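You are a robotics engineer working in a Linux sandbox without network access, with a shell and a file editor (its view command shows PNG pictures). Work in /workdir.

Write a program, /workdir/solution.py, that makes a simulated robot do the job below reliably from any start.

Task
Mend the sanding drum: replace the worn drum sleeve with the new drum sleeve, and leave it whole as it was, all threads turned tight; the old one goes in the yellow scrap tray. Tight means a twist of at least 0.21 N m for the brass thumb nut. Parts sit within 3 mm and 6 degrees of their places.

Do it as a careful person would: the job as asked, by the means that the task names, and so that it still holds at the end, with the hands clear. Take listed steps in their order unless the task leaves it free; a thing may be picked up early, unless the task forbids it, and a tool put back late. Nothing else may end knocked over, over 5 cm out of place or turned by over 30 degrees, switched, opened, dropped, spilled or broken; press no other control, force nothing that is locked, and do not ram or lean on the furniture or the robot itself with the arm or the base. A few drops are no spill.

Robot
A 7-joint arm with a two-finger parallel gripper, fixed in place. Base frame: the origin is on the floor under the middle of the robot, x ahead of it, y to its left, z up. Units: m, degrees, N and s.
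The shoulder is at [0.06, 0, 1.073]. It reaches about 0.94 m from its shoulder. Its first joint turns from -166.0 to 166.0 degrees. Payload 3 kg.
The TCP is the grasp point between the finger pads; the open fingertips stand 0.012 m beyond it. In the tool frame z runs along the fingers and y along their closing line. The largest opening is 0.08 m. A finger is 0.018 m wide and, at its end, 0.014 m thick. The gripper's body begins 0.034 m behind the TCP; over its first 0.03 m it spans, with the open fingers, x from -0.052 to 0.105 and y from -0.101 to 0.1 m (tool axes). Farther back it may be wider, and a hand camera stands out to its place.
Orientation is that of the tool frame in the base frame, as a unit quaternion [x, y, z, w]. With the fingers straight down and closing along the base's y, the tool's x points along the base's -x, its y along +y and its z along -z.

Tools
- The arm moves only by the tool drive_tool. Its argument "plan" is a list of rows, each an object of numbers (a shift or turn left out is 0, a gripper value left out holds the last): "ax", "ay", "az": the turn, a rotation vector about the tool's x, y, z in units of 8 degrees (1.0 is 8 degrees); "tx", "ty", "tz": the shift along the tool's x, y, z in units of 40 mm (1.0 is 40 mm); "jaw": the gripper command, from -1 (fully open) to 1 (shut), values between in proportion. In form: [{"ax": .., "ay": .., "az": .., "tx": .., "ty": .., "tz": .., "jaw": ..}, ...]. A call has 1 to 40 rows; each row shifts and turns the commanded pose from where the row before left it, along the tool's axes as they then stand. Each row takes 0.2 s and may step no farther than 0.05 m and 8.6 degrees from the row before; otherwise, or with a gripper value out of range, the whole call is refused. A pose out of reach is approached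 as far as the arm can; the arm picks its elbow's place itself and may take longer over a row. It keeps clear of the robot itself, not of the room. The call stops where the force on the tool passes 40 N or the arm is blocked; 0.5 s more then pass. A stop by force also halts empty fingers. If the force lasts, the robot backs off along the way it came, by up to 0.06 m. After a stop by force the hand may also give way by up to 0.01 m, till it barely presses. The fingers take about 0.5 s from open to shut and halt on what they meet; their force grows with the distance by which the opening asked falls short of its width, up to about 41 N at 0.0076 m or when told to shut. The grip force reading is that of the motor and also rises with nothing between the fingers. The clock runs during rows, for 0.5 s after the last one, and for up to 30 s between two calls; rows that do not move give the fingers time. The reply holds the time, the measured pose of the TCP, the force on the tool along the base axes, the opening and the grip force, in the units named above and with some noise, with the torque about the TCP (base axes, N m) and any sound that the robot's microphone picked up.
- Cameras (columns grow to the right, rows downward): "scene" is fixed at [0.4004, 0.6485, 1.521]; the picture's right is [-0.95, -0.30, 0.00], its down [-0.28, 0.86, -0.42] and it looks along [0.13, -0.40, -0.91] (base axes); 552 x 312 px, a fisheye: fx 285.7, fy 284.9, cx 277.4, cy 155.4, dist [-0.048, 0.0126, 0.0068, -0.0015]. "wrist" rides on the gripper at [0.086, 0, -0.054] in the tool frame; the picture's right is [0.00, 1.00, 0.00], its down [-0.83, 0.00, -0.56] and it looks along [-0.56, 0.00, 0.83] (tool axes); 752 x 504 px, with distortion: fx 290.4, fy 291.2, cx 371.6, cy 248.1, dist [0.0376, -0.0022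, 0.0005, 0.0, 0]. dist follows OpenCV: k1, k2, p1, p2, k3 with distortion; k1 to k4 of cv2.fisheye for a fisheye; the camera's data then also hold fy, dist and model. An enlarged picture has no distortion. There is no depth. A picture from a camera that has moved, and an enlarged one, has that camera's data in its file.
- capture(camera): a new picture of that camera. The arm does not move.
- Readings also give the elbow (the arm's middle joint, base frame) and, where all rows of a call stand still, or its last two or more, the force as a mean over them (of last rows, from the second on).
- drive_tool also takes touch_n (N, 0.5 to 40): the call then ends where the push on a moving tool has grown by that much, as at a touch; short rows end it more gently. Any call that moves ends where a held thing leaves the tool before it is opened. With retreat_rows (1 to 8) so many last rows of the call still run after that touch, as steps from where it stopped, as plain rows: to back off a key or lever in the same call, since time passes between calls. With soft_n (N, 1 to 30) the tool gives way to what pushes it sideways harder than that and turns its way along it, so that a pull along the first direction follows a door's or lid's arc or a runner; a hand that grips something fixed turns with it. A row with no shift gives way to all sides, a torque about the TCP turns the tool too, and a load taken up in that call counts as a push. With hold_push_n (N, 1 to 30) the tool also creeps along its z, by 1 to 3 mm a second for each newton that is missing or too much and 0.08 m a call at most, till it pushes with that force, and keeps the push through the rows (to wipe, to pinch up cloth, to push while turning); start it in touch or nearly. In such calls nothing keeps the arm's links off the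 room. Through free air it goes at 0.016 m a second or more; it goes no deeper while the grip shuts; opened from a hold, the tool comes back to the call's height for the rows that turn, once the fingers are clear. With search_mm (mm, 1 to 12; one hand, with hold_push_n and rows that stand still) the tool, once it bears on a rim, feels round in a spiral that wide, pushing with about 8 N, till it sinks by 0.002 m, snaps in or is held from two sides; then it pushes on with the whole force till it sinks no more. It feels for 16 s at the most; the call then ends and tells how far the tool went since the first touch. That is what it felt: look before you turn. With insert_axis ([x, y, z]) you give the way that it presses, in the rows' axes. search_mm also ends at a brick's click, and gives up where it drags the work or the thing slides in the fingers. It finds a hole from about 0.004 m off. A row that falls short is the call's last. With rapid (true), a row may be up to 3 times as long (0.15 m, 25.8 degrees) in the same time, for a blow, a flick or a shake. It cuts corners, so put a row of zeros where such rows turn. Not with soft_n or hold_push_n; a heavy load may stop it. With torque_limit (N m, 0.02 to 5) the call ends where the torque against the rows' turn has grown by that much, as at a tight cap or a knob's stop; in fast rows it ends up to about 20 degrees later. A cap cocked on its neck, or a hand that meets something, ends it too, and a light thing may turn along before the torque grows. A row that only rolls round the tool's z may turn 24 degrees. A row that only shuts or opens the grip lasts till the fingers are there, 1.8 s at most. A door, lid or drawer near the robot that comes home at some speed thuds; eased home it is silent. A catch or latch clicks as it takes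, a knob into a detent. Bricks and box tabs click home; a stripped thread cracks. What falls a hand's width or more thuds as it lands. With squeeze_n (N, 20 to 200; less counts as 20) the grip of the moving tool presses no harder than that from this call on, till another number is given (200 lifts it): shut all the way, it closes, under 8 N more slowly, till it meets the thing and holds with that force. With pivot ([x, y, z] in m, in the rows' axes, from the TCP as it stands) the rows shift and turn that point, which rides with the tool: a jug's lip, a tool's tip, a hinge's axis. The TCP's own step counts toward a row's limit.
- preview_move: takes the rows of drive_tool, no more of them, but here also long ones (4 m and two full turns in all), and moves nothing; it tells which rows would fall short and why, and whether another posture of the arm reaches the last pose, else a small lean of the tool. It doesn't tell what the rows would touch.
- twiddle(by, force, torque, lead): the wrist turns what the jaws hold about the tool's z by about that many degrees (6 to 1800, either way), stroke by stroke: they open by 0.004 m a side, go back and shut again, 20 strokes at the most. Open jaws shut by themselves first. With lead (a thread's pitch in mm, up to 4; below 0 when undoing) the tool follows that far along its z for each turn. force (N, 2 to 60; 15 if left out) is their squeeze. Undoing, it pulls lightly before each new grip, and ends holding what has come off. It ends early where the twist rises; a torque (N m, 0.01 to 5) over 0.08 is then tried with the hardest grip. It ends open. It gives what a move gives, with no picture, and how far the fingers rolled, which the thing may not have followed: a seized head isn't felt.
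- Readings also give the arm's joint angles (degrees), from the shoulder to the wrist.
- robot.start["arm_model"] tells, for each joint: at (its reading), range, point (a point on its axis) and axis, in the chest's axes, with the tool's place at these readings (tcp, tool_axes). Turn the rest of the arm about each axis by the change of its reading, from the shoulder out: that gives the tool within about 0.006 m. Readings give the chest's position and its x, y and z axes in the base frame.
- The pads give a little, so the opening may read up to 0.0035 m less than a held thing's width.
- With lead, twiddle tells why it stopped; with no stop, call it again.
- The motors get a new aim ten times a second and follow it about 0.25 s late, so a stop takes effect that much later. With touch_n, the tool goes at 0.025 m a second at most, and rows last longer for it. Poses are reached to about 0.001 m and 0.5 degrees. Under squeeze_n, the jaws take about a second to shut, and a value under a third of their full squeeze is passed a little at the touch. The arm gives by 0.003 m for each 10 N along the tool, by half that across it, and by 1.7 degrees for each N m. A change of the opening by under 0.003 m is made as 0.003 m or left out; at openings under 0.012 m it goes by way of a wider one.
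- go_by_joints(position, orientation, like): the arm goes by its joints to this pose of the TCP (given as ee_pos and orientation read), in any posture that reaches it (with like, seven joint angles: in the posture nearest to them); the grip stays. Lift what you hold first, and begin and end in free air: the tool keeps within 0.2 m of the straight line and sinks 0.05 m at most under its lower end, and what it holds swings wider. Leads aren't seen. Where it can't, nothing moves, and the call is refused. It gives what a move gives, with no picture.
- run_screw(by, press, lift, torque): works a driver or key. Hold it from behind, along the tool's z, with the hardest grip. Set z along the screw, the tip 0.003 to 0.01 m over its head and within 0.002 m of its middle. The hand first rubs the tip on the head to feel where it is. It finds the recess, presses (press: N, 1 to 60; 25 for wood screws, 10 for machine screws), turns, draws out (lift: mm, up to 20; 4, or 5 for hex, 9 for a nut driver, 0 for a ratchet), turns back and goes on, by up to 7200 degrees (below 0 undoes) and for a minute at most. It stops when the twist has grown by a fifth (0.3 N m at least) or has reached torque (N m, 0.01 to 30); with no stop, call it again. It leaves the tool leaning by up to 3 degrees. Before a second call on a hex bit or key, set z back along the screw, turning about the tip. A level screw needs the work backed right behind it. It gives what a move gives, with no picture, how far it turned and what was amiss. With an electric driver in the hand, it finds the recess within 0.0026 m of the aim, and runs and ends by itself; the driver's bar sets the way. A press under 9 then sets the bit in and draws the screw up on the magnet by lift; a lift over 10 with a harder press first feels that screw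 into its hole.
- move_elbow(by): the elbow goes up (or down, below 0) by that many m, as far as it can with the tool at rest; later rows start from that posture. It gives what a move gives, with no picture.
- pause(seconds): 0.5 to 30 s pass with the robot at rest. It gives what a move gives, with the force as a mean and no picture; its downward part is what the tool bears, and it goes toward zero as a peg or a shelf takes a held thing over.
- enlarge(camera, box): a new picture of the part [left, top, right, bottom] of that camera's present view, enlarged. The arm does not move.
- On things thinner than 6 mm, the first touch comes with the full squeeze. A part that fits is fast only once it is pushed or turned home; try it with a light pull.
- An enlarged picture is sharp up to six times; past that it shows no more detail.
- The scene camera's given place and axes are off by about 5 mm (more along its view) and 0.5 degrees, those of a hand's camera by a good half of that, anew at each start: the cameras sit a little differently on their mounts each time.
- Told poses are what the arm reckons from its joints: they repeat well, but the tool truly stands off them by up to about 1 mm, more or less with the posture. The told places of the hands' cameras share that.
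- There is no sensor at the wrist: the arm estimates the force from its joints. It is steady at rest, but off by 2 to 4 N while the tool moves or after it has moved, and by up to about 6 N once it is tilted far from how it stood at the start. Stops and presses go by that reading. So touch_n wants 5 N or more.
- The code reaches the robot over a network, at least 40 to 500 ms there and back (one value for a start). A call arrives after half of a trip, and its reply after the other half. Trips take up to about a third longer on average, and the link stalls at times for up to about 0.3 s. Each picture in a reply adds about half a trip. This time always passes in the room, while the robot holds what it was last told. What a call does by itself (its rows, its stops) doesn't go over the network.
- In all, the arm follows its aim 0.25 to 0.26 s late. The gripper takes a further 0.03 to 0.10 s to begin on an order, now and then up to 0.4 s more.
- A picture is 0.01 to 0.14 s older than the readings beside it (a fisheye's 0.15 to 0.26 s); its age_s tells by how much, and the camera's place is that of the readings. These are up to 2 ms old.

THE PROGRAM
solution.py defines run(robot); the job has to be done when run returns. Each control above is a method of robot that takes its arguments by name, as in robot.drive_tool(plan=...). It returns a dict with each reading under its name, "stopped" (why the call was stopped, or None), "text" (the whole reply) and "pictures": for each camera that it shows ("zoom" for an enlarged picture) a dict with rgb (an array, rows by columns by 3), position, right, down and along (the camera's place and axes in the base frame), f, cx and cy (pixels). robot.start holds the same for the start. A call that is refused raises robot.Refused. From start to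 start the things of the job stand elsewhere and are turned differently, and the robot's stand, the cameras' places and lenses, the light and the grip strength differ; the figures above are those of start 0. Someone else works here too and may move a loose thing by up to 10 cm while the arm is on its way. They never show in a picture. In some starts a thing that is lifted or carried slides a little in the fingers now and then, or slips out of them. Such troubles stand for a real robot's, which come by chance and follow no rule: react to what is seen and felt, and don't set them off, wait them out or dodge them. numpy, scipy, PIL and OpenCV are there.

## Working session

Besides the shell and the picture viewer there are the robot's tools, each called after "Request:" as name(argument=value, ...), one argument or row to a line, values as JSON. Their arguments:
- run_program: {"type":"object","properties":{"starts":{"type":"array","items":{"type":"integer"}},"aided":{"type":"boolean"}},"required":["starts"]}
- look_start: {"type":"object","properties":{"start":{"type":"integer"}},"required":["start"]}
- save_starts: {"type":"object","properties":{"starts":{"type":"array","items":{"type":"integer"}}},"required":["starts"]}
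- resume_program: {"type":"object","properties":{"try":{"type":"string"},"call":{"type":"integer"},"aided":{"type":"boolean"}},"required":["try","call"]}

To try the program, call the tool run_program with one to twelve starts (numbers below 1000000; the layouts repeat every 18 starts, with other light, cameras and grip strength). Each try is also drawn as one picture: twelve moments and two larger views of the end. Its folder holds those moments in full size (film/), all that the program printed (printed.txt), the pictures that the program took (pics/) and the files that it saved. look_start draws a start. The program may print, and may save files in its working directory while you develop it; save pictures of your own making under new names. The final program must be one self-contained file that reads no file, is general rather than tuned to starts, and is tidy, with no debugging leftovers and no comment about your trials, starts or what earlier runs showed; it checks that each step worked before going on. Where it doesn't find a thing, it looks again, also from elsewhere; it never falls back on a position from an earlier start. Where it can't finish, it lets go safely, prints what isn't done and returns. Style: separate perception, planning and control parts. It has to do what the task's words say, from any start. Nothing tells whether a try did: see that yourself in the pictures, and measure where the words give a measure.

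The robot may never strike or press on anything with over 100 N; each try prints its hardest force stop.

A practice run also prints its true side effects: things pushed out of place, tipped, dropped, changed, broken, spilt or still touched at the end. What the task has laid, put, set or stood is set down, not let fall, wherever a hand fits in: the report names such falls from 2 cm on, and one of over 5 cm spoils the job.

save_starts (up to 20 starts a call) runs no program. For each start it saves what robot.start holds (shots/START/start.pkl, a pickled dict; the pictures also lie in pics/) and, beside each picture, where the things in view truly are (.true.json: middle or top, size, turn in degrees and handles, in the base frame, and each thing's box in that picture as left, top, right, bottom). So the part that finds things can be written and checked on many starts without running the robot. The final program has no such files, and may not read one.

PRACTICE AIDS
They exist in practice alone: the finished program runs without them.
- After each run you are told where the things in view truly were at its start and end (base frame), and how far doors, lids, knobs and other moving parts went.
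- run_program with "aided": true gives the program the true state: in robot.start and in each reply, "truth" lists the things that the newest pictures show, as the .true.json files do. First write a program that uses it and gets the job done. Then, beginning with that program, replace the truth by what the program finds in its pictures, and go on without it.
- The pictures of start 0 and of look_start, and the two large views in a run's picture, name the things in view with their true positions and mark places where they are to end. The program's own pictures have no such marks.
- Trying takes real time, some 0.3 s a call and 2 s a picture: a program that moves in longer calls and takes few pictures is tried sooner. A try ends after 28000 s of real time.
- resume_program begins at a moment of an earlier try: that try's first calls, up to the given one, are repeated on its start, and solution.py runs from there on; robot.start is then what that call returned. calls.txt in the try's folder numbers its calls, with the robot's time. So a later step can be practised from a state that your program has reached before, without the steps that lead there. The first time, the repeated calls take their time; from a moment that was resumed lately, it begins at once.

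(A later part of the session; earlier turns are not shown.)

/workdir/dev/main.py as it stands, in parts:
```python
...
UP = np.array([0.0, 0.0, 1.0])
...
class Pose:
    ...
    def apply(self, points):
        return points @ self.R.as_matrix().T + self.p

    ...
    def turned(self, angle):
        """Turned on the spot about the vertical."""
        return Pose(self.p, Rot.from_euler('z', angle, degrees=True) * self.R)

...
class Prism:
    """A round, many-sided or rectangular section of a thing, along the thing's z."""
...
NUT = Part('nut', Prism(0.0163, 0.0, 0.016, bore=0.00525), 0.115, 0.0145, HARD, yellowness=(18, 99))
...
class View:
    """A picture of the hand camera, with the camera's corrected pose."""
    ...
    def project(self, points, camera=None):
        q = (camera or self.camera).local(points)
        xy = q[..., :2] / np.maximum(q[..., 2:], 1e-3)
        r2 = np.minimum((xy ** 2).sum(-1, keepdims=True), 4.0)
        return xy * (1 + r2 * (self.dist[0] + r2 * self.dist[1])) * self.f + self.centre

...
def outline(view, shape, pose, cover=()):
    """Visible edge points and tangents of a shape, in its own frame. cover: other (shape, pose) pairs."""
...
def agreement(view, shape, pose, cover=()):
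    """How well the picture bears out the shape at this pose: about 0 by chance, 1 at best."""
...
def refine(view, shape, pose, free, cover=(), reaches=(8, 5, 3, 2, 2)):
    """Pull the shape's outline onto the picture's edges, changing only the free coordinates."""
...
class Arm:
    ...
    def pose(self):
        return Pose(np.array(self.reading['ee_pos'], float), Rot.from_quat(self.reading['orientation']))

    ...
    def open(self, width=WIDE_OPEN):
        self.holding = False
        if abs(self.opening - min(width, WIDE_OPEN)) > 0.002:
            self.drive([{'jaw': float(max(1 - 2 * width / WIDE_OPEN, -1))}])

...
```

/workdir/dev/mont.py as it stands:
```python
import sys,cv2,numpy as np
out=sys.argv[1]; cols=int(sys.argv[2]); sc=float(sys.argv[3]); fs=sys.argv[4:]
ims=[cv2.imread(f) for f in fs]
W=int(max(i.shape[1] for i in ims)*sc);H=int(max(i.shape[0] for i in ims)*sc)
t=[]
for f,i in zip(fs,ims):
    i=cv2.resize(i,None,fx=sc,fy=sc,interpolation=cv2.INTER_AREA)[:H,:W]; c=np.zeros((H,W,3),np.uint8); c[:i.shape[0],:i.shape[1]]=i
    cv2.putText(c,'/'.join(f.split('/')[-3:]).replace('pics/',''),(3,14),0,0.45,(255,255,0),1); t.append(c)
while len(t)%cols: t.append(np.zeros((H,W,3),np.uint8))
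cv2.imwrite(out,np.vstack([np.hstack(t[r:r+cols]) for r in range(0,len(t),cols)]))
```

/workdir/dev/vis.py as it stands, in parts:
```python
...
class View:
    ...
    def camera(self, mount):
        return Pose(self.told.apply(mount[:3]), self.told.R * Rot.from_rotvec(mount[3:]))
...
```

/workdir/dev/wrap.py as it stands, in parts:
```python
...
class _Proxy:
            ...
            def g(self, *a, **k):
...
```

```bash
cd /workdir && cut -c1-175 runs/015_start4/log.txt | awk '/> start_nut/{p=1} p' | grep -v "None q" | grep -v "turn_nut" | awk '/> tighten/{t=1} !t || /fit NUT/ {print} /> ease_home/{e++} t && e>=1 && e<=2 && /drive/ {print} e==3{exit}' | head -90
```

```text
[ 190   330.3] > start_nut 
[ 190   330.3] > take nut
[ 191   332.3]   drive n=1  jaw=-0.31 -> [0.5335 0.5633 0.9313] yaw 49.7 lean 0.3 F[0.2 -1.7 -1.5] Tz -0.12 w 0.0529 g 0 j7 5  
[ 192   335.2]   drive n=10   -> [0.4082 0.4363 0.7923] yaw 51.3 lean 0.3 F[-0.1 -1.1 -0.6] Tz -0.16 w 0.0529 g 0 j7 10  
[ 193   335.2]   enlarge pic#43 [261, 202, 476, 346]
[ 193   335.2]     fit NUT [0.4084 0.4364 0.7390] yaw -256.7 tilt 0.1 q 0.83 err_mm [-0.6 1.4 -1.0] true yaw 12.0 tilt 0 (0.2s)
[ 194   337.4]   drive n=3   -> [0.4084 0.4360 0.7927] yaw 51.3 lean 0.3 F[-0.8 -1.4 -0.2] Tz -0.17 w 0.0529 g 0 j7 10  
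[ 195   339.6]   drive n=7 {'touch_n': 6}  -> [0.4082 0.4365 0.7582] yaw 51.3 lean 0.3 F[0.2 -1.9 0.4] Tz 0.01 w 0.0529 g 0 j7 11  
[ 196   340.7]   drive n=1   -> [0.4078 0.4363 0.7536] yaw 51.3 lean 0.3 F[1.0 -2.1 1.0] Tz -0.11 w 0.0529 g 0 j7 11  
[ 197   341.8]   drive n=1   -> [0.4080 0.4363 0.7539] yaw 51.3 lean 0.3 F[1.0 -2.0 1.0] Tz -0.12 w 0.0529 g 0 j7 11  
[ 198   343.5]   drive n=1 {'squeeze_n': 200} jaw=1.00 -> [0.4079 0.4364 0.7539] yaw 51.3 lean 0.3 F[0.9 -1.7 1.3] Tz -0.11 w 0.0322 g 42 j7 11  
[ 198   343.5] > lift nut
[ 199   345.2]   drive n=4 {'touch_n': 8}  -> [0.4090 0.4363 0.7693] yaw 51.3 lean 0.3 F[0.1 0.5 -2.3] Tz -0.06 w 0.0322 g 42 j7 11  
[ 199   345.2] > lower_on 0.1245 175
[ 199   345.2] > line_up 175
[ 200   350.9]   drive n=24   -> [0.5334 0.5632 0.9311] yaw -185.4 lean 0.3 F[1.7 -0.9 -0.2] Tz -0.06 w 0.0322 g 42 j7 -112  
[ 201   350.9]   enlarge pic#44 [260, 55, 479, 406]
[ 201   350.9]     fit NUT [0.5324 0.5637 0.9170] yaw -133.5 tilt 0.7 q 0.74 err_mm [-1.7 0.7 -1.0] true yaw 136.0 tilt 0 (0.1s)
[ 201   350.9]     fit NUT [0.5324 0.5637 0.9170] yaw -133.5 tilt 0.7 q 0.74 err_mm [-1.7 0.7 -1.0] true yaw 136.0 tilt 0 (0.1s)
[ 201   350.9]     fit NUT [0.5324 0.5637 0.9170] yaw -133.4 tilt 0.7 q 0.74 err_mm [-1.7 0.7 -1.0] true yaw 136.0 tilt 0 (0.1s)
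[ 201   350.9]     fit NUT [0.5324 0.5637 0.9170] yaw -133.4 tilt 0.7 q 0.74 err_mm [-1.7 0.7 -1.0] true yaw 136.0 tilt 0 (0.1s)
[ 201   350.9]     fit DRUM [0.5331 0.5632 0.7568] yaw 45.5 tilt 0.0 q 0.80 err_mm [-0.9 0.2 0.3] true yaw -45.0 tilt 0 (0.1s)
[ 202   353.4]   drive n=3   -> [0.5327 0.5631 0.9066] yaw -185.0 lean 0.4 F[0.4 -1.3 -0.2] Tz -0.02 w 0.0322 g 42 j7 -112  
[ 202   353.4] > check_grasp 
[ 203   353.4]   enlarge pic#45 [262, 271, 477, 415]
[ 203   353.4]     fit NUT [0.5317 0.5641 0.8920] yaw -132.9 tilt 0.4 q 0.78 err_mm [-1.3 0.0 0.0] true yaw 137.0 tilt 0 (0.2s)
[ 204   356.7]   drive n=1   -> [0.5327 0.5639 0.9031] yaw -185.0 lean 0.4 F[-0.4 -1.3 -1.2] Tz 0.01 w 0.0322 g 42 j7 -112  
[ 205   357.8]   drive n=1   -> [0.5320 0.5634 0.9025] yaw -185.0 lean 0.6 F[0.6 -0.3 -0.6] Tz -0.03 w 0.0322 g 42 j7 -112  
[ 206   359.6]   drive n=4 {'touch_n': 6}  -> [0.5328 0.5630 0.8946] yaw -185.0 lean 0.5 F[1.1 -0.9 1.1] Tz -0.13 w 0.0321 g 42 j7 -112 STOP row 4: the force on the tool chang
[ 207   361.1]   drive n=2 {'touch_n': 6}  -> [0.5329 0.5630 0.8946] yaw -185.2 lean 0.9 F[1.8 -1.6 1.2] Tz -0.16 w 0.0321 g 42 j7 -112 STOP row 2: the force on the tool chang
[ 207   361.1] > check_grasp 
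[ 208   361.1]   enlarge pic#46 [262, 271, 477, 415]
[ 208   361.1]     fit NUT [0.5320 0.5630 0.8805] yaw -133.0 tilt 0.1 q 0.79 err_mm [-2.0 0.1 -0.5] true yaw 138.0 tilt 0 (0.2s)
[ 209   364.6]   drive n=1   -> [0.5328 0.5630 0.8946] yaw -185.2 lean 0.9 F[3.8 -2.3 2.9] Tz -0.14 w 0.0321 g 42 j7 -112  
[ 210   369.2]   drive n=13 {'torque_limit': 0.4}  -> [0.5347 0.5624 0.8937] yaw -5.0 lean 0.6 F[4.9 -2.1 2.2] Tz -0.16 w 0.0321 g 42 j7 55  
[ 210   369.2] > grip_nut -1
[ 211   370.9]   drive n=1  jaw=-0.16 -> [0.5347 0.5624 0.8937] yaw -5.0 lean 0.6 F[0.2 0.4 -0.1] Tz -0.13 w 0.0470 g 0 j7 55  
[ 212   373.6]   drive n=9   -> [0.5323 0.5636 0.8931] yaw -184.7 lean 0.7 F[-0.4 -1.4 0.0] Tz -0.01 w 0.0470 g 0 j7 -112  
[ 213   373.6]   enlarge pic#47 [264, 274, 479, 418]
[ 213   373.6]     fit NUT [0.5313 0.5631 0.8794] yaw 46.9 tilt 0.0 q 0.73 err_mm [-2.7 0.1 -0.6] true yaw -41.0 tilt 0 (0.1s)
[ 214   375.3]   drive n=1   -> [0.5303 0.5631 0.8939] yaw -184.8 lean 0.2 F[1.0 -1.9 -0.3] Tz -0.04 w 0.0470 g 0 j7 -112  
[ 215   376.4]   drive n=1   -> [0.5302 0.5633 0.8939] yaw -184.8 lean 0.2 F[1.1 -1.8 -0.4] Tz -0.04 w 0.0470 g 0 j7 -112  
[ 216   377.4]   drive n=1   -> [0.5312 0.5637 0.8940] yaw -184.8 lean 0.2 F[0.0 -2.0 -0.4] Tz -0.07 w 0.0470 g 0 j7 -112  
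[ 217   378.7]   drive n=1 {'squeeze_n': 200} jaw=1.00 -> [0.5313 0.5632 0.8940] yaw -184.8 lean 0.1 F[0.9 -1.7 0.4] Tz -0.09 w 0.0321 g 41 j7 -112  
[ 218   379.8]   drive n=1   -> [0.5313 0.5632 0.8940] yaw -184.8 lean 0.1 F[0.6 -2.1 2.6] Tz -0.08 w 0.0321 g 42 j7 -112  
[ 219   384.0]   drive n=13 {'torque_limit': 0.4}  -> [0.5328 0.5626 0.8931] yaw -5.4 lean 0.2 F[2.9 -1.4 3.0] Tz -0.32 w 0.0302 g 42 j7 56  
[ 219   384.0] > grip_nut -1
[ 220   385.1]   drive n=1  jaw=-0.16 -> [0.5312 0.5634 0.8921] yaw -4.8 lean 0.2 F[0.2 -1.0 0.2] Tz -0.19 w 0.0462 g 0 j7 56  
[ 221   387.6]   drive n=8   -> [0.5315 0.5638 0.8921] yaw -184.5 lean 0.2 F[1.3 -1.5 -0.1] Tz -0.10 w 0.0462 g 0 j7 -112  
[ 222   387.6]   enlarge pic#48 [264, 277, 479, 421]
[ 222   387.6]     fit NUT [0.5318 0.5633 0.8790] yaw -133.6 tilt 0.0 q 0.75 err_mm [-2.2 0.3 -1.0] true yaw 153.0 tilt 0 (0.1s)
[ 223   389.3]   drive n=1   -> [0.5314 0.5631 0.8932] yaw -185.0 lean 0.4 F[0.0 -1.3 -2.0] Tz -0.06 w 0.0462 g 0 j7 -111  
[ 224   391.1]   drive n=1 {'squeeze_n': 200} jaw=1.00 -> [0.5321 0.5631 0.8932] yaw -185.0 lean 0.4 F[1.3 -4.1 -2.3] Tz -0.17 w 0.0302 g 42 j7 -111  
[ 228   399.1]     fit NUT [0.5317 0.5632 0.8782] yaw 45.9 tilt 0.0 q 0.74 err_mm [-2.3 0.2 -0.8] true yaw -28.0 tilt 0 (0.1s)
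[ 233   408.0]     fit NUT [0.5317 0.5634 0.8774] yaw -134.5 tilt 0.0 q 0.74 err_mm [-2.3 0.4 -0.6] true yaw 152.0 tilt 0 (0.1s)
[ 238   417.5]     fit NUT [0.5318 0.5636 0.8765] yaw 44.8 tilt 0.0 q 0.74 err_mm [-2.2 0.6 -0.5] true yaw -29.0 tilt 0 (0.1s)
[ 243   426.4]     fit NUT [0.5312 0.5636 0.8759] yaw -135.8 tilt 0.0 q 0.75 err_mm [-2.8 0.6 -1.1] true yaw 151.0 tilt 0 (0.1s)
[ 249   440.3]     fit NUT [0.5316 0.5635 0.8749] yaw 43.5 tilt 0.0 q 0.75 err_mm [-2.4 0.5 -1.1] true yaw -29.0 tilt 0 (0.2s)
[ 251   443.4]     fit NUT [0.5312 0.5635 0.8751] yaw 43.5 tilt 0.0 q 0.73 err_mm [-2.8 0.5 -0.9] true yaw -29.0 tilt 0 (0.1s)
[ 256   452.1]     fit NUT [0.5312 0.5636 0.8743] yaw -136.9 tilt 0.0 q 0.72 err_mm [-2.8 0.6 -0.7] true yaw 151.0 tilt 0 (0.1s)
[ 261   461.4]     fit NUT [0.5312 0.5638 0.8736] yaw 43.1 tilt 0.0 q 0.75 err_mm [-2.8 0.8 -0.4] true yaw -29.0 tilt 0 (0.1s)
[ 266   470.3]     fit NUT [0.5311 0.5637 0.8728] yaw -137.2 tilt 0.0 q 0.74 err_mm [-2.9 0.7 -1.2] true yaw 151.0 tilt 0 (0.1s)
[ 271   478.4]   drive n=2   -> [0.5344 0.5632 0.8871] yaw 54.7 lean 0.3 F[7.9 2.0 1.1] Tz -0.16 w 0.0302 g 42 j7 0  
[ 272   480.4]   drive n=4 {'torque_limit': 0.3}  -> [0.5348 0.5628 0.8870] yaw 38.9 lean 0.2 F[7.3 0.3 2.0] Tz -0.02 w 0.0302 g 42 j7 15  
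[ 273   482.1]   drive n=4 {'torque_limit': 0.3}  -> [0.5351 0.5623 0.8869] yaw 22.6 lean 0.3 F[8.6 -2.0 0.6] Tz 0.11 w 0.0302 g 42 j7 30  
[ 274   483.4]   drive n=2 {'torque_limit': 0.3}  -> [0.5351 0.5622 0.8869] yaw 18.6 lean 0.3 F[7.6 -1.8 0.6] Tz 0.05 w 0.0302 g 42 j7 34  
[ 275   484.6]   drive n=2 {'torque_limit': 0.3}  -> [0.5351 0.5620 0.8869] yaw 14.5 lean 0.3 F[7.3 -1.7 0.8] Tz 0.02 w 0.0302 g 42 j7 38  
[ 276   486.3]   drive n=4 {'torque_limit': 0.3}  -> [0.5351 0.5615 0.8868] yaw -1.3 lean 0.3 F[6.5 -3.6 0.9] Tz 0.06 w 0.0302 g 42 j7 52  
[ 277   487.5]   drive n=2 {'torque_limit': 0.3}  -> [0.5351 0.5614 0.8868] yaw -5.2 lean 0.3 F[6.3 -5.1 0.9] Tz -0.02 w 0.0302 g 42 j7 56  
[ 278   489.2]   drive n=1  jaw=-0.16 -> [0.5351 0.5613 0.8868] yaw -5.4 lean 0.3 F[1.4 -1.1 0.3] Tz -0.05 w 0.0462 g 0 j7 56  
[ 279   495.3]   drive n=26   -> [0.5312 0.5640 0.9169] yaw -185.0 lean 0.3 F[1.0 -1.5 -0.3] Tz -0.16 w 0.0462 g 0 j7 -112  
[ 280   495.3]     fit NUT [0.5309 0.5619 0.8718] yaw 42.6 tilt 0.0 q 0.84 err_mm [-2.1 -0.1 -1.2] true yaw -29.0 tilt 0 (0.2s)
[ 281   498.3]   drive n=7 {'touch_n': 6}  -> [0.5307 0.5613 0.8862] yaw -185.0 lean 0.2 F[-0.7 -2.4 -1.0] Tz -0.14 w 0.0462 g 0 j7 -111  
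[ 282   498.3]     fit NUT [0.5311 0.5622 0.8723] yaw 42.6 tilt 0.0 q 0.76 err_mm [-1.9 0.2 -0.7] true yaw -29.0 tilt 0 (0.1s)
[ 283   500.0]   drive n=1   -> [0.5308 0.5615 0.8874] yaw -185.0 lean 0.3 F[0.4 -1.6 -0.7] Tz -0.15 w 0.0462 g 0 j7 -111  
[ 284   501.1]   drive n=1   -> [0.5315 0.5623 0.8861] yaw -185.0 lean 0.2 F[0.6 -1.0 -0.2] Tz 0.05 w 0.0462 g 0 j7 -111  
[ 285   502.9]   drive n=1 {'squeeze_n': 200} jaw=1.00 -> [0.5318 0.5619 0.8865] yaw -185.0 lean 0.3 F[0.6 -1.8 0.0] Tz 0.04 w 0.0302 g 42 j7 -111  
[ 286   504.1]   drive n=2   -> [0.5318 0.5619 0.8865] yaw -185.0 lean 0.3 F[0.9 -1.2 -0.1] Tz 0.03 w 0.0302 g 42 j7 -111  
[ 287   505.8]   drive n=4 {'torque_limit': 0.3}  -> [0.5319 0.5622 0.8864] yaw -201.1 lean 0.2 F[0.8 -0.8 -0.3] Tz -0.12 w 0.0302 g 42 j7 -96  
[ 288   507.4]   drive n=4 {'torque_limit': 0.3}  -> [0.5318 0.5625 0.8864] yaw -217.0 lean 0.3 F[1.9 1.8 0.6] Tz -0.26 w 0.0302 g 42 j7 -82  
[ 289   509.5]   drive n=4 {'torque_limit': 0.3}  -> [0.5320 0.5627 0.8863] yaw -232.7 lean 0.3 F[5.1 1.9 0.3] Tz -0.03 w 0.0302 g 42 j7 -67  
[ 290   511.6]   drive n=4 {'torque_limit': 0.3}  -> [0.5323 0.5628 0.8863] yaw -248.8 lean 0.3 F[3.0 1.6 -1.6] Tz -0.12 w 0.0302 g 42 j7 -52  
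[ 291   513.2]   drive n=4 {'torque_limit': 0.3}  -> [0.5328 0.5628 0.8863] yaw -264.8 lean 0.3 F[4.5 1.4 -0.8] Tz -0.06 w 0.0302 g 42 j7 -37  
[ 292   514.9]   drive n=4 {'torque_limit': 0.3}  -> [0.5330 0.5626 0.8863] yaw 78.8 lean 0.4 F[7.6 4.2 0.7] Tz 0.00 w 0.0302 g 42 j7 -22  
[ 293   516.5]   drive n=4 {'torque_limit': 0.3}  -> [0.5331 0.5612 0.8861] yaw 62.9 lean 0.4 F[6.2 1.0 -1.1] Tz -0.06 w 0.0302 g 43 j7 -8  
[ 294   518.2]   drive n=4 {'torque_limit': 0.3}  -> [0.5334 0.5610 0.8861] yaw 46.8 lean 0.4 F[5.9 -0.4 0.9] Tz 0.12 w 0.0302 g 42 j7 7  
[ 295   519.9]   drive n=4 {'torque_limit': 0.3}  -> [0.5336 0.5607 0.8860] yaw 30.9 lean 0.4 F[6.4 -1.2 0.5] Tz -0.11 w 0.0302 g 43 j7 22  
[ 296   521.9]   drive n=4 {'torque_limit': 0.3}  -> [0.5337 0.5602 0.8859] yaw 15.2 lean 0.3 F[4.4 -2.2 0.7] Tz -0.04 w 0.0302 g 42 j7 37  
[ 297   523.6]   drive n=4 {'torque_limit': 0.3}  -> [0.5338 0.5598 0.8859] yaw -1.0 lean 0.3 F[4.6 -4.2 -1.3] Tz 0.01 w 0.0302 g 42 j7 52  
[ 298   525.3]   drive n=4 {'torque_limit': 0.3}  -> [0.5336 0.5597 0.8855] yaw -17.0 lean 0.3 F[5.9 -4.8 -0.1] Tz -0.02 w 0.0302 g 42 j7 66  
```

```bash
cd /workdir && cat > dev/off.py <<'EOF'
import sys, glob, json, pickle, importlib.util
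import numpy as np, cv2
sys.path.insert(0,'/workdir/dev')
import main as M
from main import Pose, Rot, UP
def P(x): return None if x is None else Pose(np.array(x[0]), Rot.from_quat(x[1]))
class Run:
    def __init__(s, d):
        s.d=d; s.fits=pickle.load(open(d+'/fits.pkl','rb'))
        fs=sorted(glob.glob(d+'/pics/*.png'), key=lambda f:(int(f.split('/')[-1].split('_')[0]), f))
        s.files=[f for f in fs if 'scene' not in f]
    def view(s, rec):
        f=s.files[rec['pic']]
        j=json.load(open(f[:-4]+'.json')); j['rgb']=cv2.imread(f)[:,:,::-1].copy()
        v=M.View(j, Pose(np.zeros(3),Rot.identity()), rec['opening'], Pose(np.zeros(3),Rot.identity()))
        v.camera=P(rec['camera']); v.tool=P(rec['tool'])
        return v
    def cover(s, rec):
        return [(tuple(M.Prism(*x) for x in sh), P(p)) for sh,p in rec['cover']]
def draw(v, shape, pose, cover=(), img=None, col=(0,255,0), sc=1):
    img=cv2.resize(v.rgb[:,:,::-1],None,fx=sc,fy=sc,interpolation=cv2.INTER_CUBIC) if img is None else img
    pts,_=M.outline(v,shape,pose,cover)
    for p in (v.project(pose.apply(pts))+0.5)*sc-0.5:
        cv2.circle(img,(int(round(p[0])),int(round(p[1]))),1,col,-1)
    return img
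EOF
cat > /tmp/a.py <<'EOF'
from off import *
r=Run('runs/015_start4')
print(json.load(open(r.files[47][:-4]+'.json')))
ims=[]
for pic in (3,8,47,45):
    rec=[x for x in r.fits if x['pic']==pic][0]
    v=r.view(rec); sh=M.CAP if rec['tag']=='CAP' else M.NUT.shape
    ims.append(cv2.resize(draw(v,sh,P(rec['result']),r.cover(rec)),(752,504)))
cv2.imwrite('work/m.png',np.vstack([np.hstack(ims[:2]),np.hstack(ims[2:])]))
EOF
PYTHONPATH=dev python3 /tmp/a.py; grep -E "fit (CAP|NUT)" runs/015_start4/log.txt | head -12 | cut -c1-170;  grep -E "fit (CAP|NUT)" runs/014_start4/log.txt | head -12 | cut -c1-170
```

```text
[   4     5.3]     fit CAP [0.5337 0.5619 0.7526] yaw 45.7 tilt 0.0 q 0.95 err_mm [-0.3 -0.1 -3.9] true yaw -45.0 tilt 0 (0.3s)
[   6     9.4]     fit CAP [0.5328 0.5618 0.7528] yaw 45.7 tilt 0.0 q 0.90 err_mm [-1.2 -0.2 -3.7] true yaw -45.0 tilt 0 (0.2s)
[   8    13.7]     fit CAP [0.5332 0.5625 0.7530] yaw 45.7 tilt 0.0 q 0.95 err_mm [-0.8 0.5 -3.5] true yaw -45.0 tilt 0 (0.3s)
[  10    17.9]     fit CAP [0.5327 0.5630 0.7530] yaw 45.7 tilt 0.0 q 0.92 err_mm [-1.3 1.0 -3.5] true yaw -45.0 tilt 0 (0.3s)
[  21    38.8]     fit NUT [0.5332 0.5623 0.8715] yaw 45.7 tilt 0.0 q 0.91 err_mm [-0.8 0.3 -0.5] true yaw -45.0 tilt 0 (0.2s)
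[  23    41.8]     fit NUT [0.5335 0.5623 0.8714] yaw 45.7 tilt 0.0 q 0.91 err_mm [-0.5 0.3 -0.6] true yaw -45.0 tilt 0 (0.1s)
[  29    52.2]     fit NUT [0.5336 0.5626 0.8723] yaw -134.2 tilt 0.0 q 0.75 err_mm [-0.4 0.6 -0.7] true yaw 135.0 tilt 0 (0.1s)
[  35    62.9]     fit NUT [0.5330 0.5624 0.8731] yaw 45.8 tilt 0.0 q 0.82 err_mm [-1.0 0.4 0.1] true yaw -45.0 tilt 0 (0.1s)
[  40    72.0]     fit NUT [0.5334 0.5626 0.8738] yaw -134.4 tilt 0.0 q 0.77 err_mm [-0.6 0.6 -0.2] true yaw 135.0 tilt 0 (0.1s)
[  45    81.0]     fit NUT [0.5335 0.5626 0.8747] yaw 45.8 tilt 0.0 q 0.76 err_mm [-0.5 0.6 -0.3] true yaw -45.0 tilt 0 (0.1s)
[  50    89.7]     fit NUT [0.5338 0.5626 0.8754] yaw -133.9 tilt 0.0 q 0.74 err_mm [-0.2 -0.4 -0.6] true yaw 135.0 tilt 0 (0.1s)
[  55    98.2]     fit NUT [0.5337 0.5627 0.8762] yaw 46.1 tilt 0.0 q 0.75 err_mm [-0.3 -0.3 0.2] true yaw -45.0 tilt 0 (0.1s)
[   4     5.3]     fit CAP [0.5337 0.5620 0.7526] yaw 60.8 tilt 0.0 q 0.98 err_mm [-0.3 -0.0 -4.4] true yaw -45.0 tilt 0 (0.5s)
[   6     9.7]     fit CAP [0.5329 0.5618 0.7529] yaw 60.7 tilt 0.0 q 0.99 err_mm [-1.1 -0.2 -4.1] true yaw -45.0 tilt 0 (0.5s)
[   8    14.2]     fit CAP [0.5334 0.5624 0.7528] yaw 60.6 tilt 0.0 q 0.97 err_mm [-0.6 0.4 -4.2] true yaw -45.0 tilt 0 (0.6s)
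[  10    18.6]     fit CAP [0.5328 0.5630 0.7529] yaw 60.6 tilt 0.0 q 0.97 err_mm [-1.2 1.0 -4.1] true yaw -45.0 tilt 0 (0.5s)
[  21    40.0]     fit NUT [0.5330 0.5623 0.8719] yaw 60.4 tilt 0.0 q 0.86 err_mm [-1.0 0.3 -0.1] true yaw -45.0 tilt 0 (0.3s)
[  23    43.0]     fit NUT [0.5331 0.5625 0.8718] yaw 60.5 tilt 0.0 q 0.84 err_mm [-0.9 0.5 -0.2] true yaw -45.0 tilt 0 (0.2s)
[  31    56.0]     fit NUT [0.5331 0.5626 0.8726] yaw -119.1 tilt 0.0 q 0.80 err_mm [-0.9 0.6 -0.4] true yaw 135.0 tilt 0 (0.2s)
[  39    68.1]     fit NUT [0.5332 0.5628 0.8735] yaw 61.2 tilt 0.0 q 0.79 err_mm [-0.8 0.8 0.5] true yaw -44.0 tilt 0 (0.2s)
[  45    77.6]     fit NUT [0.5332 0.5629 0.8742] yaw -118.4 tilt 0.0 q 0.81 err_mm [-0.8 -0.1 0.2] true yaw 136.0 tilt 0 (0.2s)
[  51    87.1]     fit NUT [0.5332 0.5629 0.8750] yaw 61.8 tilt 0.0 q 0.83 err_mm [-0.8 -0.1 -0.0] true yaw -44.0 tilt 0 (0.2s)
[  57    96.5]     fit NUT [0.5332 0.5627 0.8757] yaw -117.8 tilt 0.0 q 0.80 err_mm [-0.8 -0.3 -0.3] true yaw 137.0 tilt 0 (0.2s)
[  62   105.4]     fit NUT [0.5333 0.5631 0.8764] yaw 62.6 tilt 0.0 q 0.80 err_mm [-0.7 0.1 0.4] true yaw -43.0 tilt 0 (0.1s)Traceback (most recent call last):
  File "/tmp/a.py", line 1, in <module>
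    from off import *
  File "/workdir/dev/off.py", line 2, in <module>
    import numpy as np, cv2
ModuleNotFoundError: No module named 'cv2'
```

View /workdir/work/m.png

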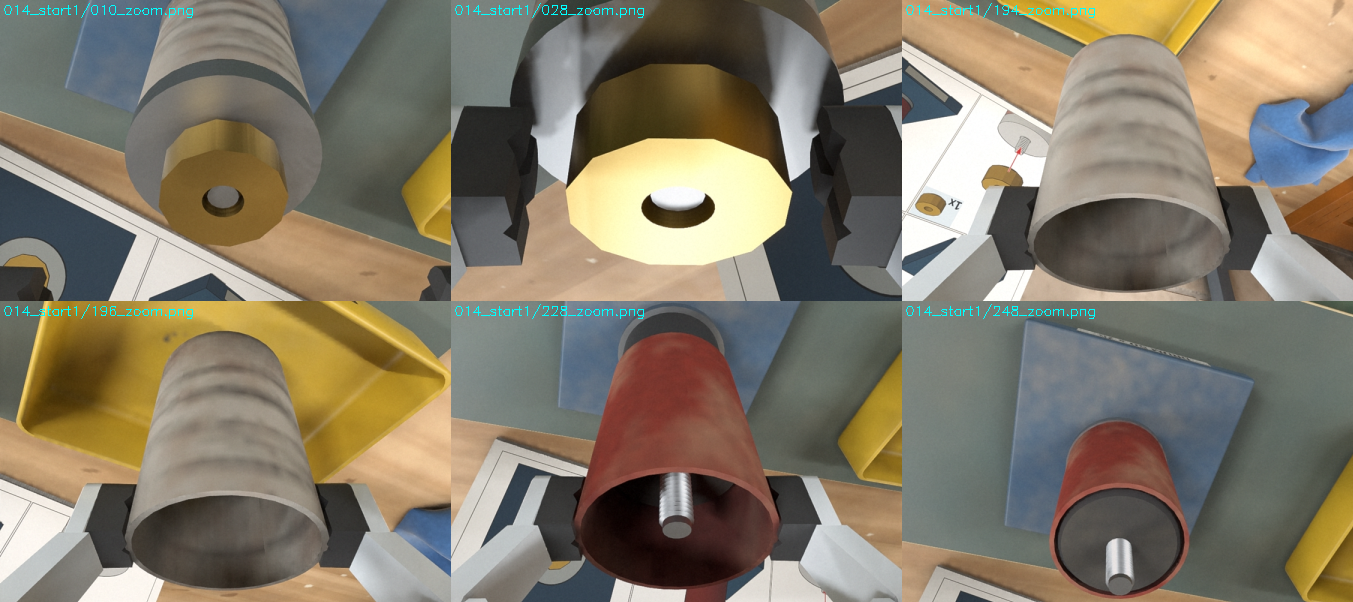

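```bash
cd /workdir && cp /tmp/a.py dev/a.py && python3 dev/a.py
```

```text
{'position': [0.6177, 0.5572, 0.947], 'right': [-0.0808, -0.9967, 0.007], 'down': [-0.8195, 0.0704, 0.5687], 'along': [-0.5673, 0.0402, -0.8225], 'f': 1021.2, 'cx': 376.3, 'cy': -87.6, 'age_s': 0.037}
```

View /workdir/work/m.png

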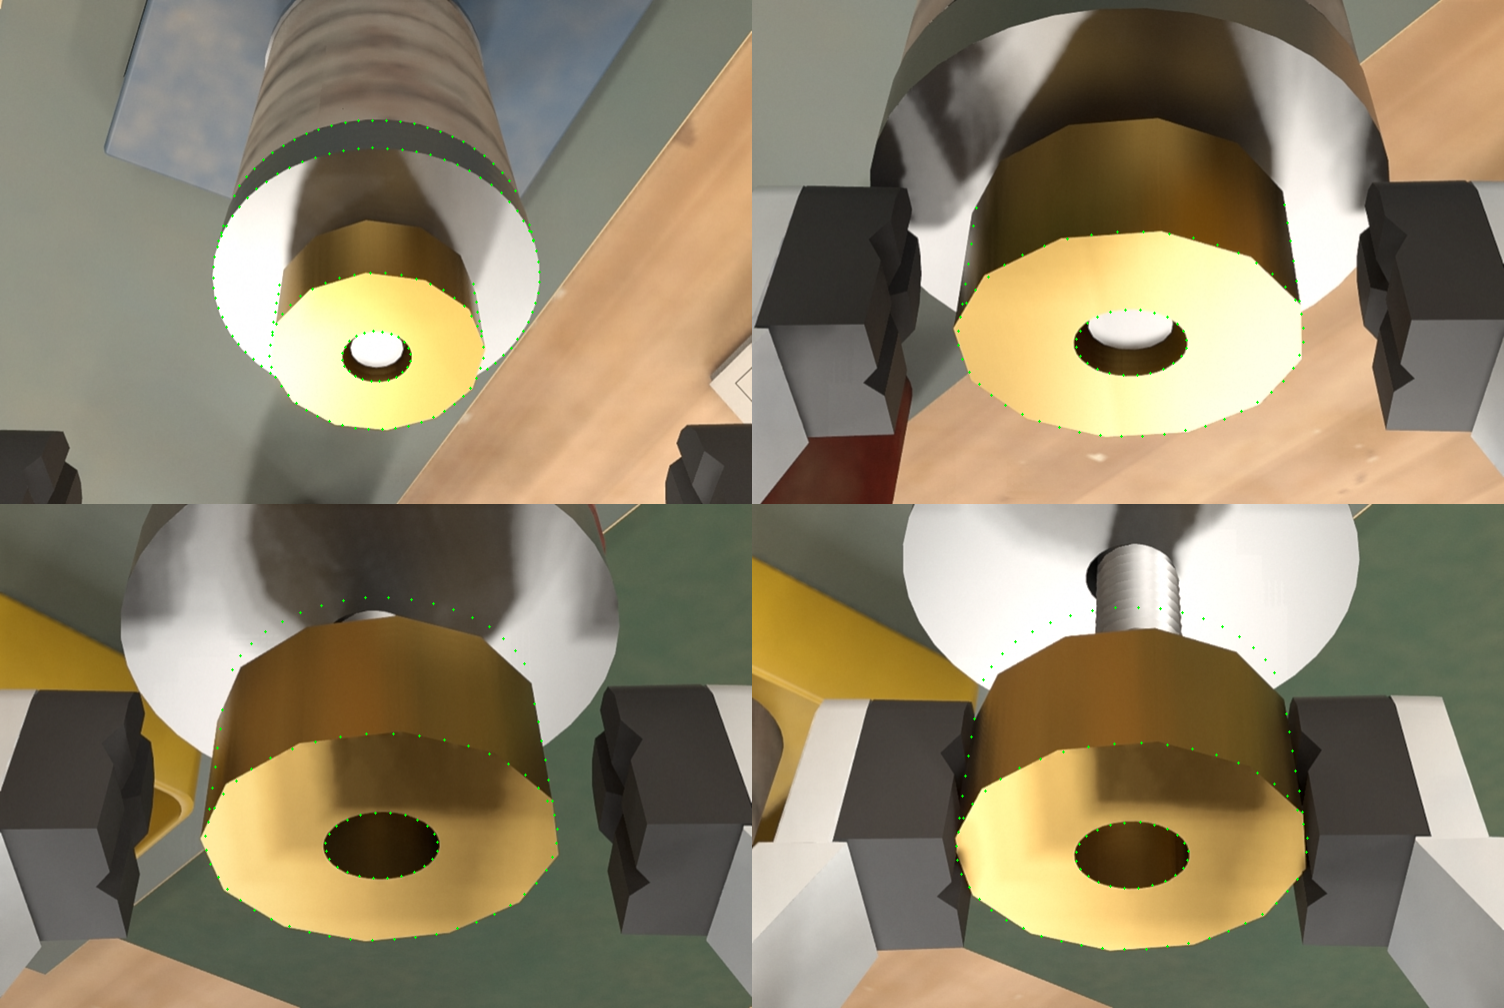

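```bash
cd /workdir && cat > dev/a.py <<'EOF'
from off import *
from main import Prism
import dataclasses as dc
runs=[Run(f'runs/015_start{s}') for s in (0,1,2,3,4,6,8,12)]
def zs(shape, recs, r, free, spins=(0,)):
    out=[]
    for rec in recs:
        v=r.view(rec); g=P(rec['result']); best=None
        for a in spins:
            p=M.refine(v,shape,g.turned(a),free,(),(8,5,3,3,2,2)); q=M.agreement(v,shape,p)
            if best is None or q>best[0]: best=(q,p)
        out.append((best[1].p[2],best[0],np.linalg.norm(best[1].p+0.12*UP-v.camera.p)))
    return np.array(out)
for name,mk,vals,free,spins in [
  ('nut12',lambda x:(Prism(x,0.1175,0.131,bore=0,sides=12,foot=False),),(0.0158,0.0159,0.0160,0.0161),M.SHIFT+M.SPIN,(0,10,20)),
  ('washer',lambda x:(Prism(x,0.106,0.115,foot=False),Prism(0.0165,0.115,0.131,foot=False)),(0.0272,0.0273,0.0274,0.0275),M.SHIFT,(0,))]:
    for x in vals:
        d=[]
        for r in runs:
            recs=[f for f in r.fits if f['tag']=='CAP'][:4]
            shape=mk(x)
            if name=='washer':
                w=shape[0]
                o=[]
                for rec in recs:
                    v=r.view(rec); g=P(rec['result'])
                    p=M.refine(v,(w,),g,free,[((shape[1],),g)],(8,5,3,3,2,2)); o.append((p.p[2],M.agreement(v,(w,),p,[((shape[1],),g)]),0))
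                o=np.array(o)
            else: o=zs(shape,recs,r,free,spins)
            ref=np.mean([P(f['result']).p[2] for f in recs[1:]])
            d.append((o[0,0]-o[1:,0].mean(), o[1:,0].mean()-ref, o[:,1].mean()))
        d=np.array(d); print(name,x,'far-near mm',np.round(d[:,0]*1e3,2),'mean %.2f'%(d[:,0].mean()*1e3),'vs cap %.2f +-%.2f'%(d[:,1].mean()*1e3,d[:,1].std()*1e3),'q %.2f'%d[:,2].mean())
EOF
python3 dev/a.py; cut -c1-170 runs/015_start6/log.txt | awk '/> fit_on washer/{p=1} p' | grep -E "fit (WASHER|DRUM) \[|STOP" | head -12; cut -c1-190 runs/015_start12/log.txt | grep -B6 "held thing left" | grep -v fit | tail -16
```

```text
nut12 0.0158 far-near mm [0.38 0.46 0.74 0.5  0.36 0.13 0.71 0.13] mean 0.43 vs cap 1.04 +-0.10 q 1.00
nut12 0.0159 far-near mm [ 0.04  0.12  0.4   0.15  0.02 -0.2   0.37 -0.22] mean 0.09 vs cap 0.48 +-0.10 q 1.00
nut12 0.016 far-near mm [-0.31 -0.23  0.06 -0.17 -0.32 -0.55  0.04 -0.56] mean -0.25 vs cap -0.08 +-0.10 q 1.00
nut12 0.0161 far-near mm [-0.65 -0.57 -0.28 -0.51 -0.65 -0.88 -0.3  -0.9 ] mean -0.59 vs cap -0.64 +-0.10 q 1.00
washer 0.0272 far-near mm [0.41 0.54 0.71 0.45 0.32 0.24 0.77 0.3 ] mean 0.47 vs cap 1.18 +-0.04 q 0.98
washer 0.0273 far-near mm [0.21 0.33 0.5  0.24 0.13 0.06 0.6  0.07] mean 0.27 vs cap 0.80 +-0.04 q 0.98
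washer 0.0274 far-near mm [ 0.01  0.13  0.31  0.04 -0.07 -0.14  0.4  -0.12] mean 0.07 vs cap 0.41 +-0.04 q 0.98
washer 0.0275 far-near mm [-0.19 -0.07  0.11 -0.16 -0.26 -0.33  0.21 -0.32] mean -0.13 vs cap 0.03 +-0.04 q 0.98
[ 165   275.4]     fit WASHER [0.3700 0.3318 0.7405] yaw 31.6 tilt 0.0 q 0.99 err_mm [0.0 0.8 1.0] true yaw -60.0 tilt 0 (0.2s)
[ 174   289.8]     fit WASHER [0.3931 0.5652 0.9151] yaw 44.4 tilt 0.4 q 0.90 err_mm [0.1 0.2 0.6] true yaw -47.0 tilt 0 (0.1s)
[ 174   289.8]     fit DRUM [0.3928 0.5652 0.7569] yaw 44.6 tilt 0.0 q 0.88 err_mm [-0.2 1.2 0.4] true yaw -45.0 tilt 0 (0.1s)
[ 176   291.8]     fit WASHER [0.3942 0.5655 0.8921] yaw 44.4 tilt 0.4 q 0.94 err_mm [0.3 0.5 0.6] true yaw -47.0 tilt 0 (0.2s)
[ 179   295.8]   drive n=11 {'touch_n': 6}  -> [0.3933 0.5648 0.8999] yaw 59.5 lean 0.6 F[-0.4 -0.8 0.6] Tz 0.04 w 0.0517 g 37 j7 -25 STOP row 3: the force on the tool ch
[ 180   297.2]   drive n=10 {'touch_n': 6}  -> [0.3932 0.5646 0.8996] yaw 59.5 lean 0.6 F[-0.2 -0.4 1.1] Tz 0.00 w 0.0517 g 38 j7 -25 STOP row 3: the force on the tool ch
[ 181   297.2]     fit WASHER [0.3931 0.5655 0.8861] yaw 44.4 tilt 0.6 q 0.92 err_mm [0.1 0.5 0.6] true yaw -48.0 tilt 1 (0.2s)
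[ 184   300.2]     fit WASHER [0.3937 0.5667 0.9155] yaw 44.4 tilt 0.4 q 0.91 err_mm [-0.3 0.7 1.0] true yaw -48.0 tilt 0 (0.1s)
[ 184   300.2]     fit DRUM [0.3926 0.5655 0.7569] yaw 44.6 tilt 0.0 q 0.87 err_mm [-0.4 1.5 0.4] true yaw -45.0 tilt 0 (0.1s)
[ 186   302.2]     fit WASHER [0.3933 0.5670 0.8913] yaw 44.4 tilt 0.4 q 0.92 err_mm [0.3 1.0 0.8] true yaw -48.0 tilt 0 (0.2s)
[ 189   306.3]   drive n=11 {'touch_n': 6}  -> [0.3935 0.5663 0.9002] yaw 59.5 lean 0.7 F[1.3 -2.9 0.3] Tz 0.08 w 0.0517 g 38 j7 -26 STOP row 4: the force on the tool cha
[ 190   307.5]   drive n=10 {'touch_n': 6}  -> [0.3934 0.5663 0.9002] yaw 59.5 lean 0.7 F[1.0 -2.6 0.7] Tz 0.07 w 0.0517 g 38 j7 -26 STOP row 2: the force on the tool cha
--
[ 298   470.4]   drive n=2   -> [0.4299 0.6685 0.9095] yaw -174.0 lean 4.4 F[-0.1 0.4 -1.7] Tz 0.08 w 0.0304 g 32 j7 -110  
[ 298   470.4] < lower_on raised Trouble: the nut does not go on
[ 298   470.4] < start_nut raised Trouble: the nut does not go on
[ 298   470.4] > let_go 
[ 298   470.4] > free_spot 
[ 299   475.7]   drive n=23   -> [0.3029 0.5421 0.7838] yaw 66.1 lean 4.5 F[-0.3 -1.0 -0.2] Tz -0.03 w 0.0304 g 0 j7 11  
[ 300   476.3]   drive n=21 {'touch_n': 5}  -> [0.3028 0.5415 0.7825] yaw 66.1 lean 4.5 F[0.7 -1.3 -0.1] Tz -0.04 w 0.0000 g 23 j7 11 STOP row 1: the held thing left the tool; the commande 
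--
[ 353   555.1]   drive n=1   -> [0.3036 0.5414 0.7542] yaw 65.7 lean 0.1 F[1.1 -0.2 1.0] Tz 0.07 w 0.0530 g 0 j7 14  
[ 354   556.7]   drive n=1 {'squeeze_n': 200} jaw=1.00 -> [0.3037 0.5414 0.7543] yaw 65.7 lean 0.1 F[1.1 -0.2 1.0] Tz 0.06 w 0.0304 g 32 j7 14  
[ 354   556.7] > lift nut
[ 355   558.1]   drive n=4 {'touch_n': 8}  -> [0.3037 0.5419 0.7695] yaw 65.7 lean 0.1 F[0.3 1.3 -1.5] Tz -0.05 w 0.0304 g 32 j7 14  
[ 355   558.1] > lower_on 0.1245 186.1
[ 355   558.1] > line_up 186.1
[ 356   559.5]   drive n=24   -> [0.3037 0.5409 0.8532] yaw 65.7 lean 0.3 F[0.1 0.4 -2.2] Tz -0.11 w 0.0000 g 16 j7 10 STOP row 4: the held thing left the tool; the commande 
```

```bash
cd /workdir && ls runs/015_start1/pics | tail -4; python3 - <<'EOF'
import cv2,glob,numpy as np
fs=sorted(glob.glob('runs/015_start1/pics/*.png'))
a=cv2.imread(fs[-2]); b=cv2.imread(fs[-1])
c=cv2.resize(b[180:330,230:454],(752,504),interpolation=cv2.INTER_CUBIC)
cv2.imwrite('work/m.png',np.hstack([a,b]))
EOF
```

```text
245_zoom.json
245_zoom.png
248_wrist.json
248_wrist.pngTraceback (most recent call last):
  File "<stdin>", line 5, in <module>
    return _nx.concatenate(arrs, 1, dtype=dtype, casting=casting)
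           ~~~~~~~~~~~~~~~^^^^^^^^^^^^^^^^^^^^^^^^^^^^^^^^^^^^^^^
ValueError: all the input array dimensions except for the concatenation axis must match exactly, but along dimension 0, the array at index 0 has size 503 and the array at index 1 has size 504
```

View /workdir/work/m.png

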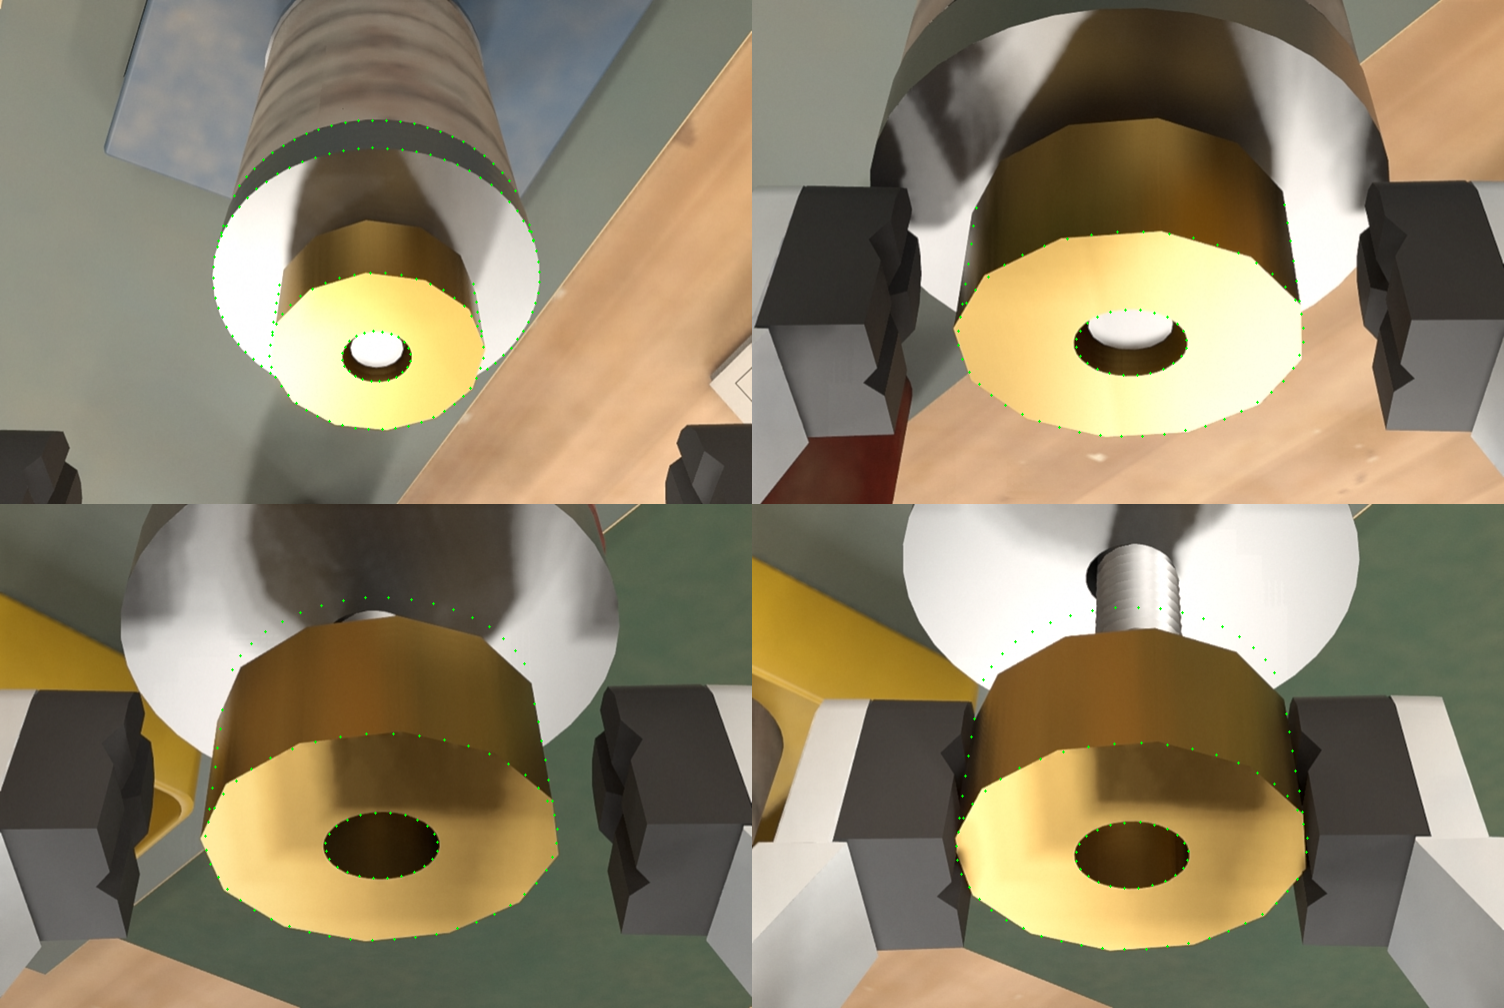

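```bash
cd /workdir && python3 dev/mont.py work/m2.png 2 0.9 runs/015_start1/pics/245_zoom.png runs/015_start1/pics/248_wrist.png
```

```text
(no output)
```

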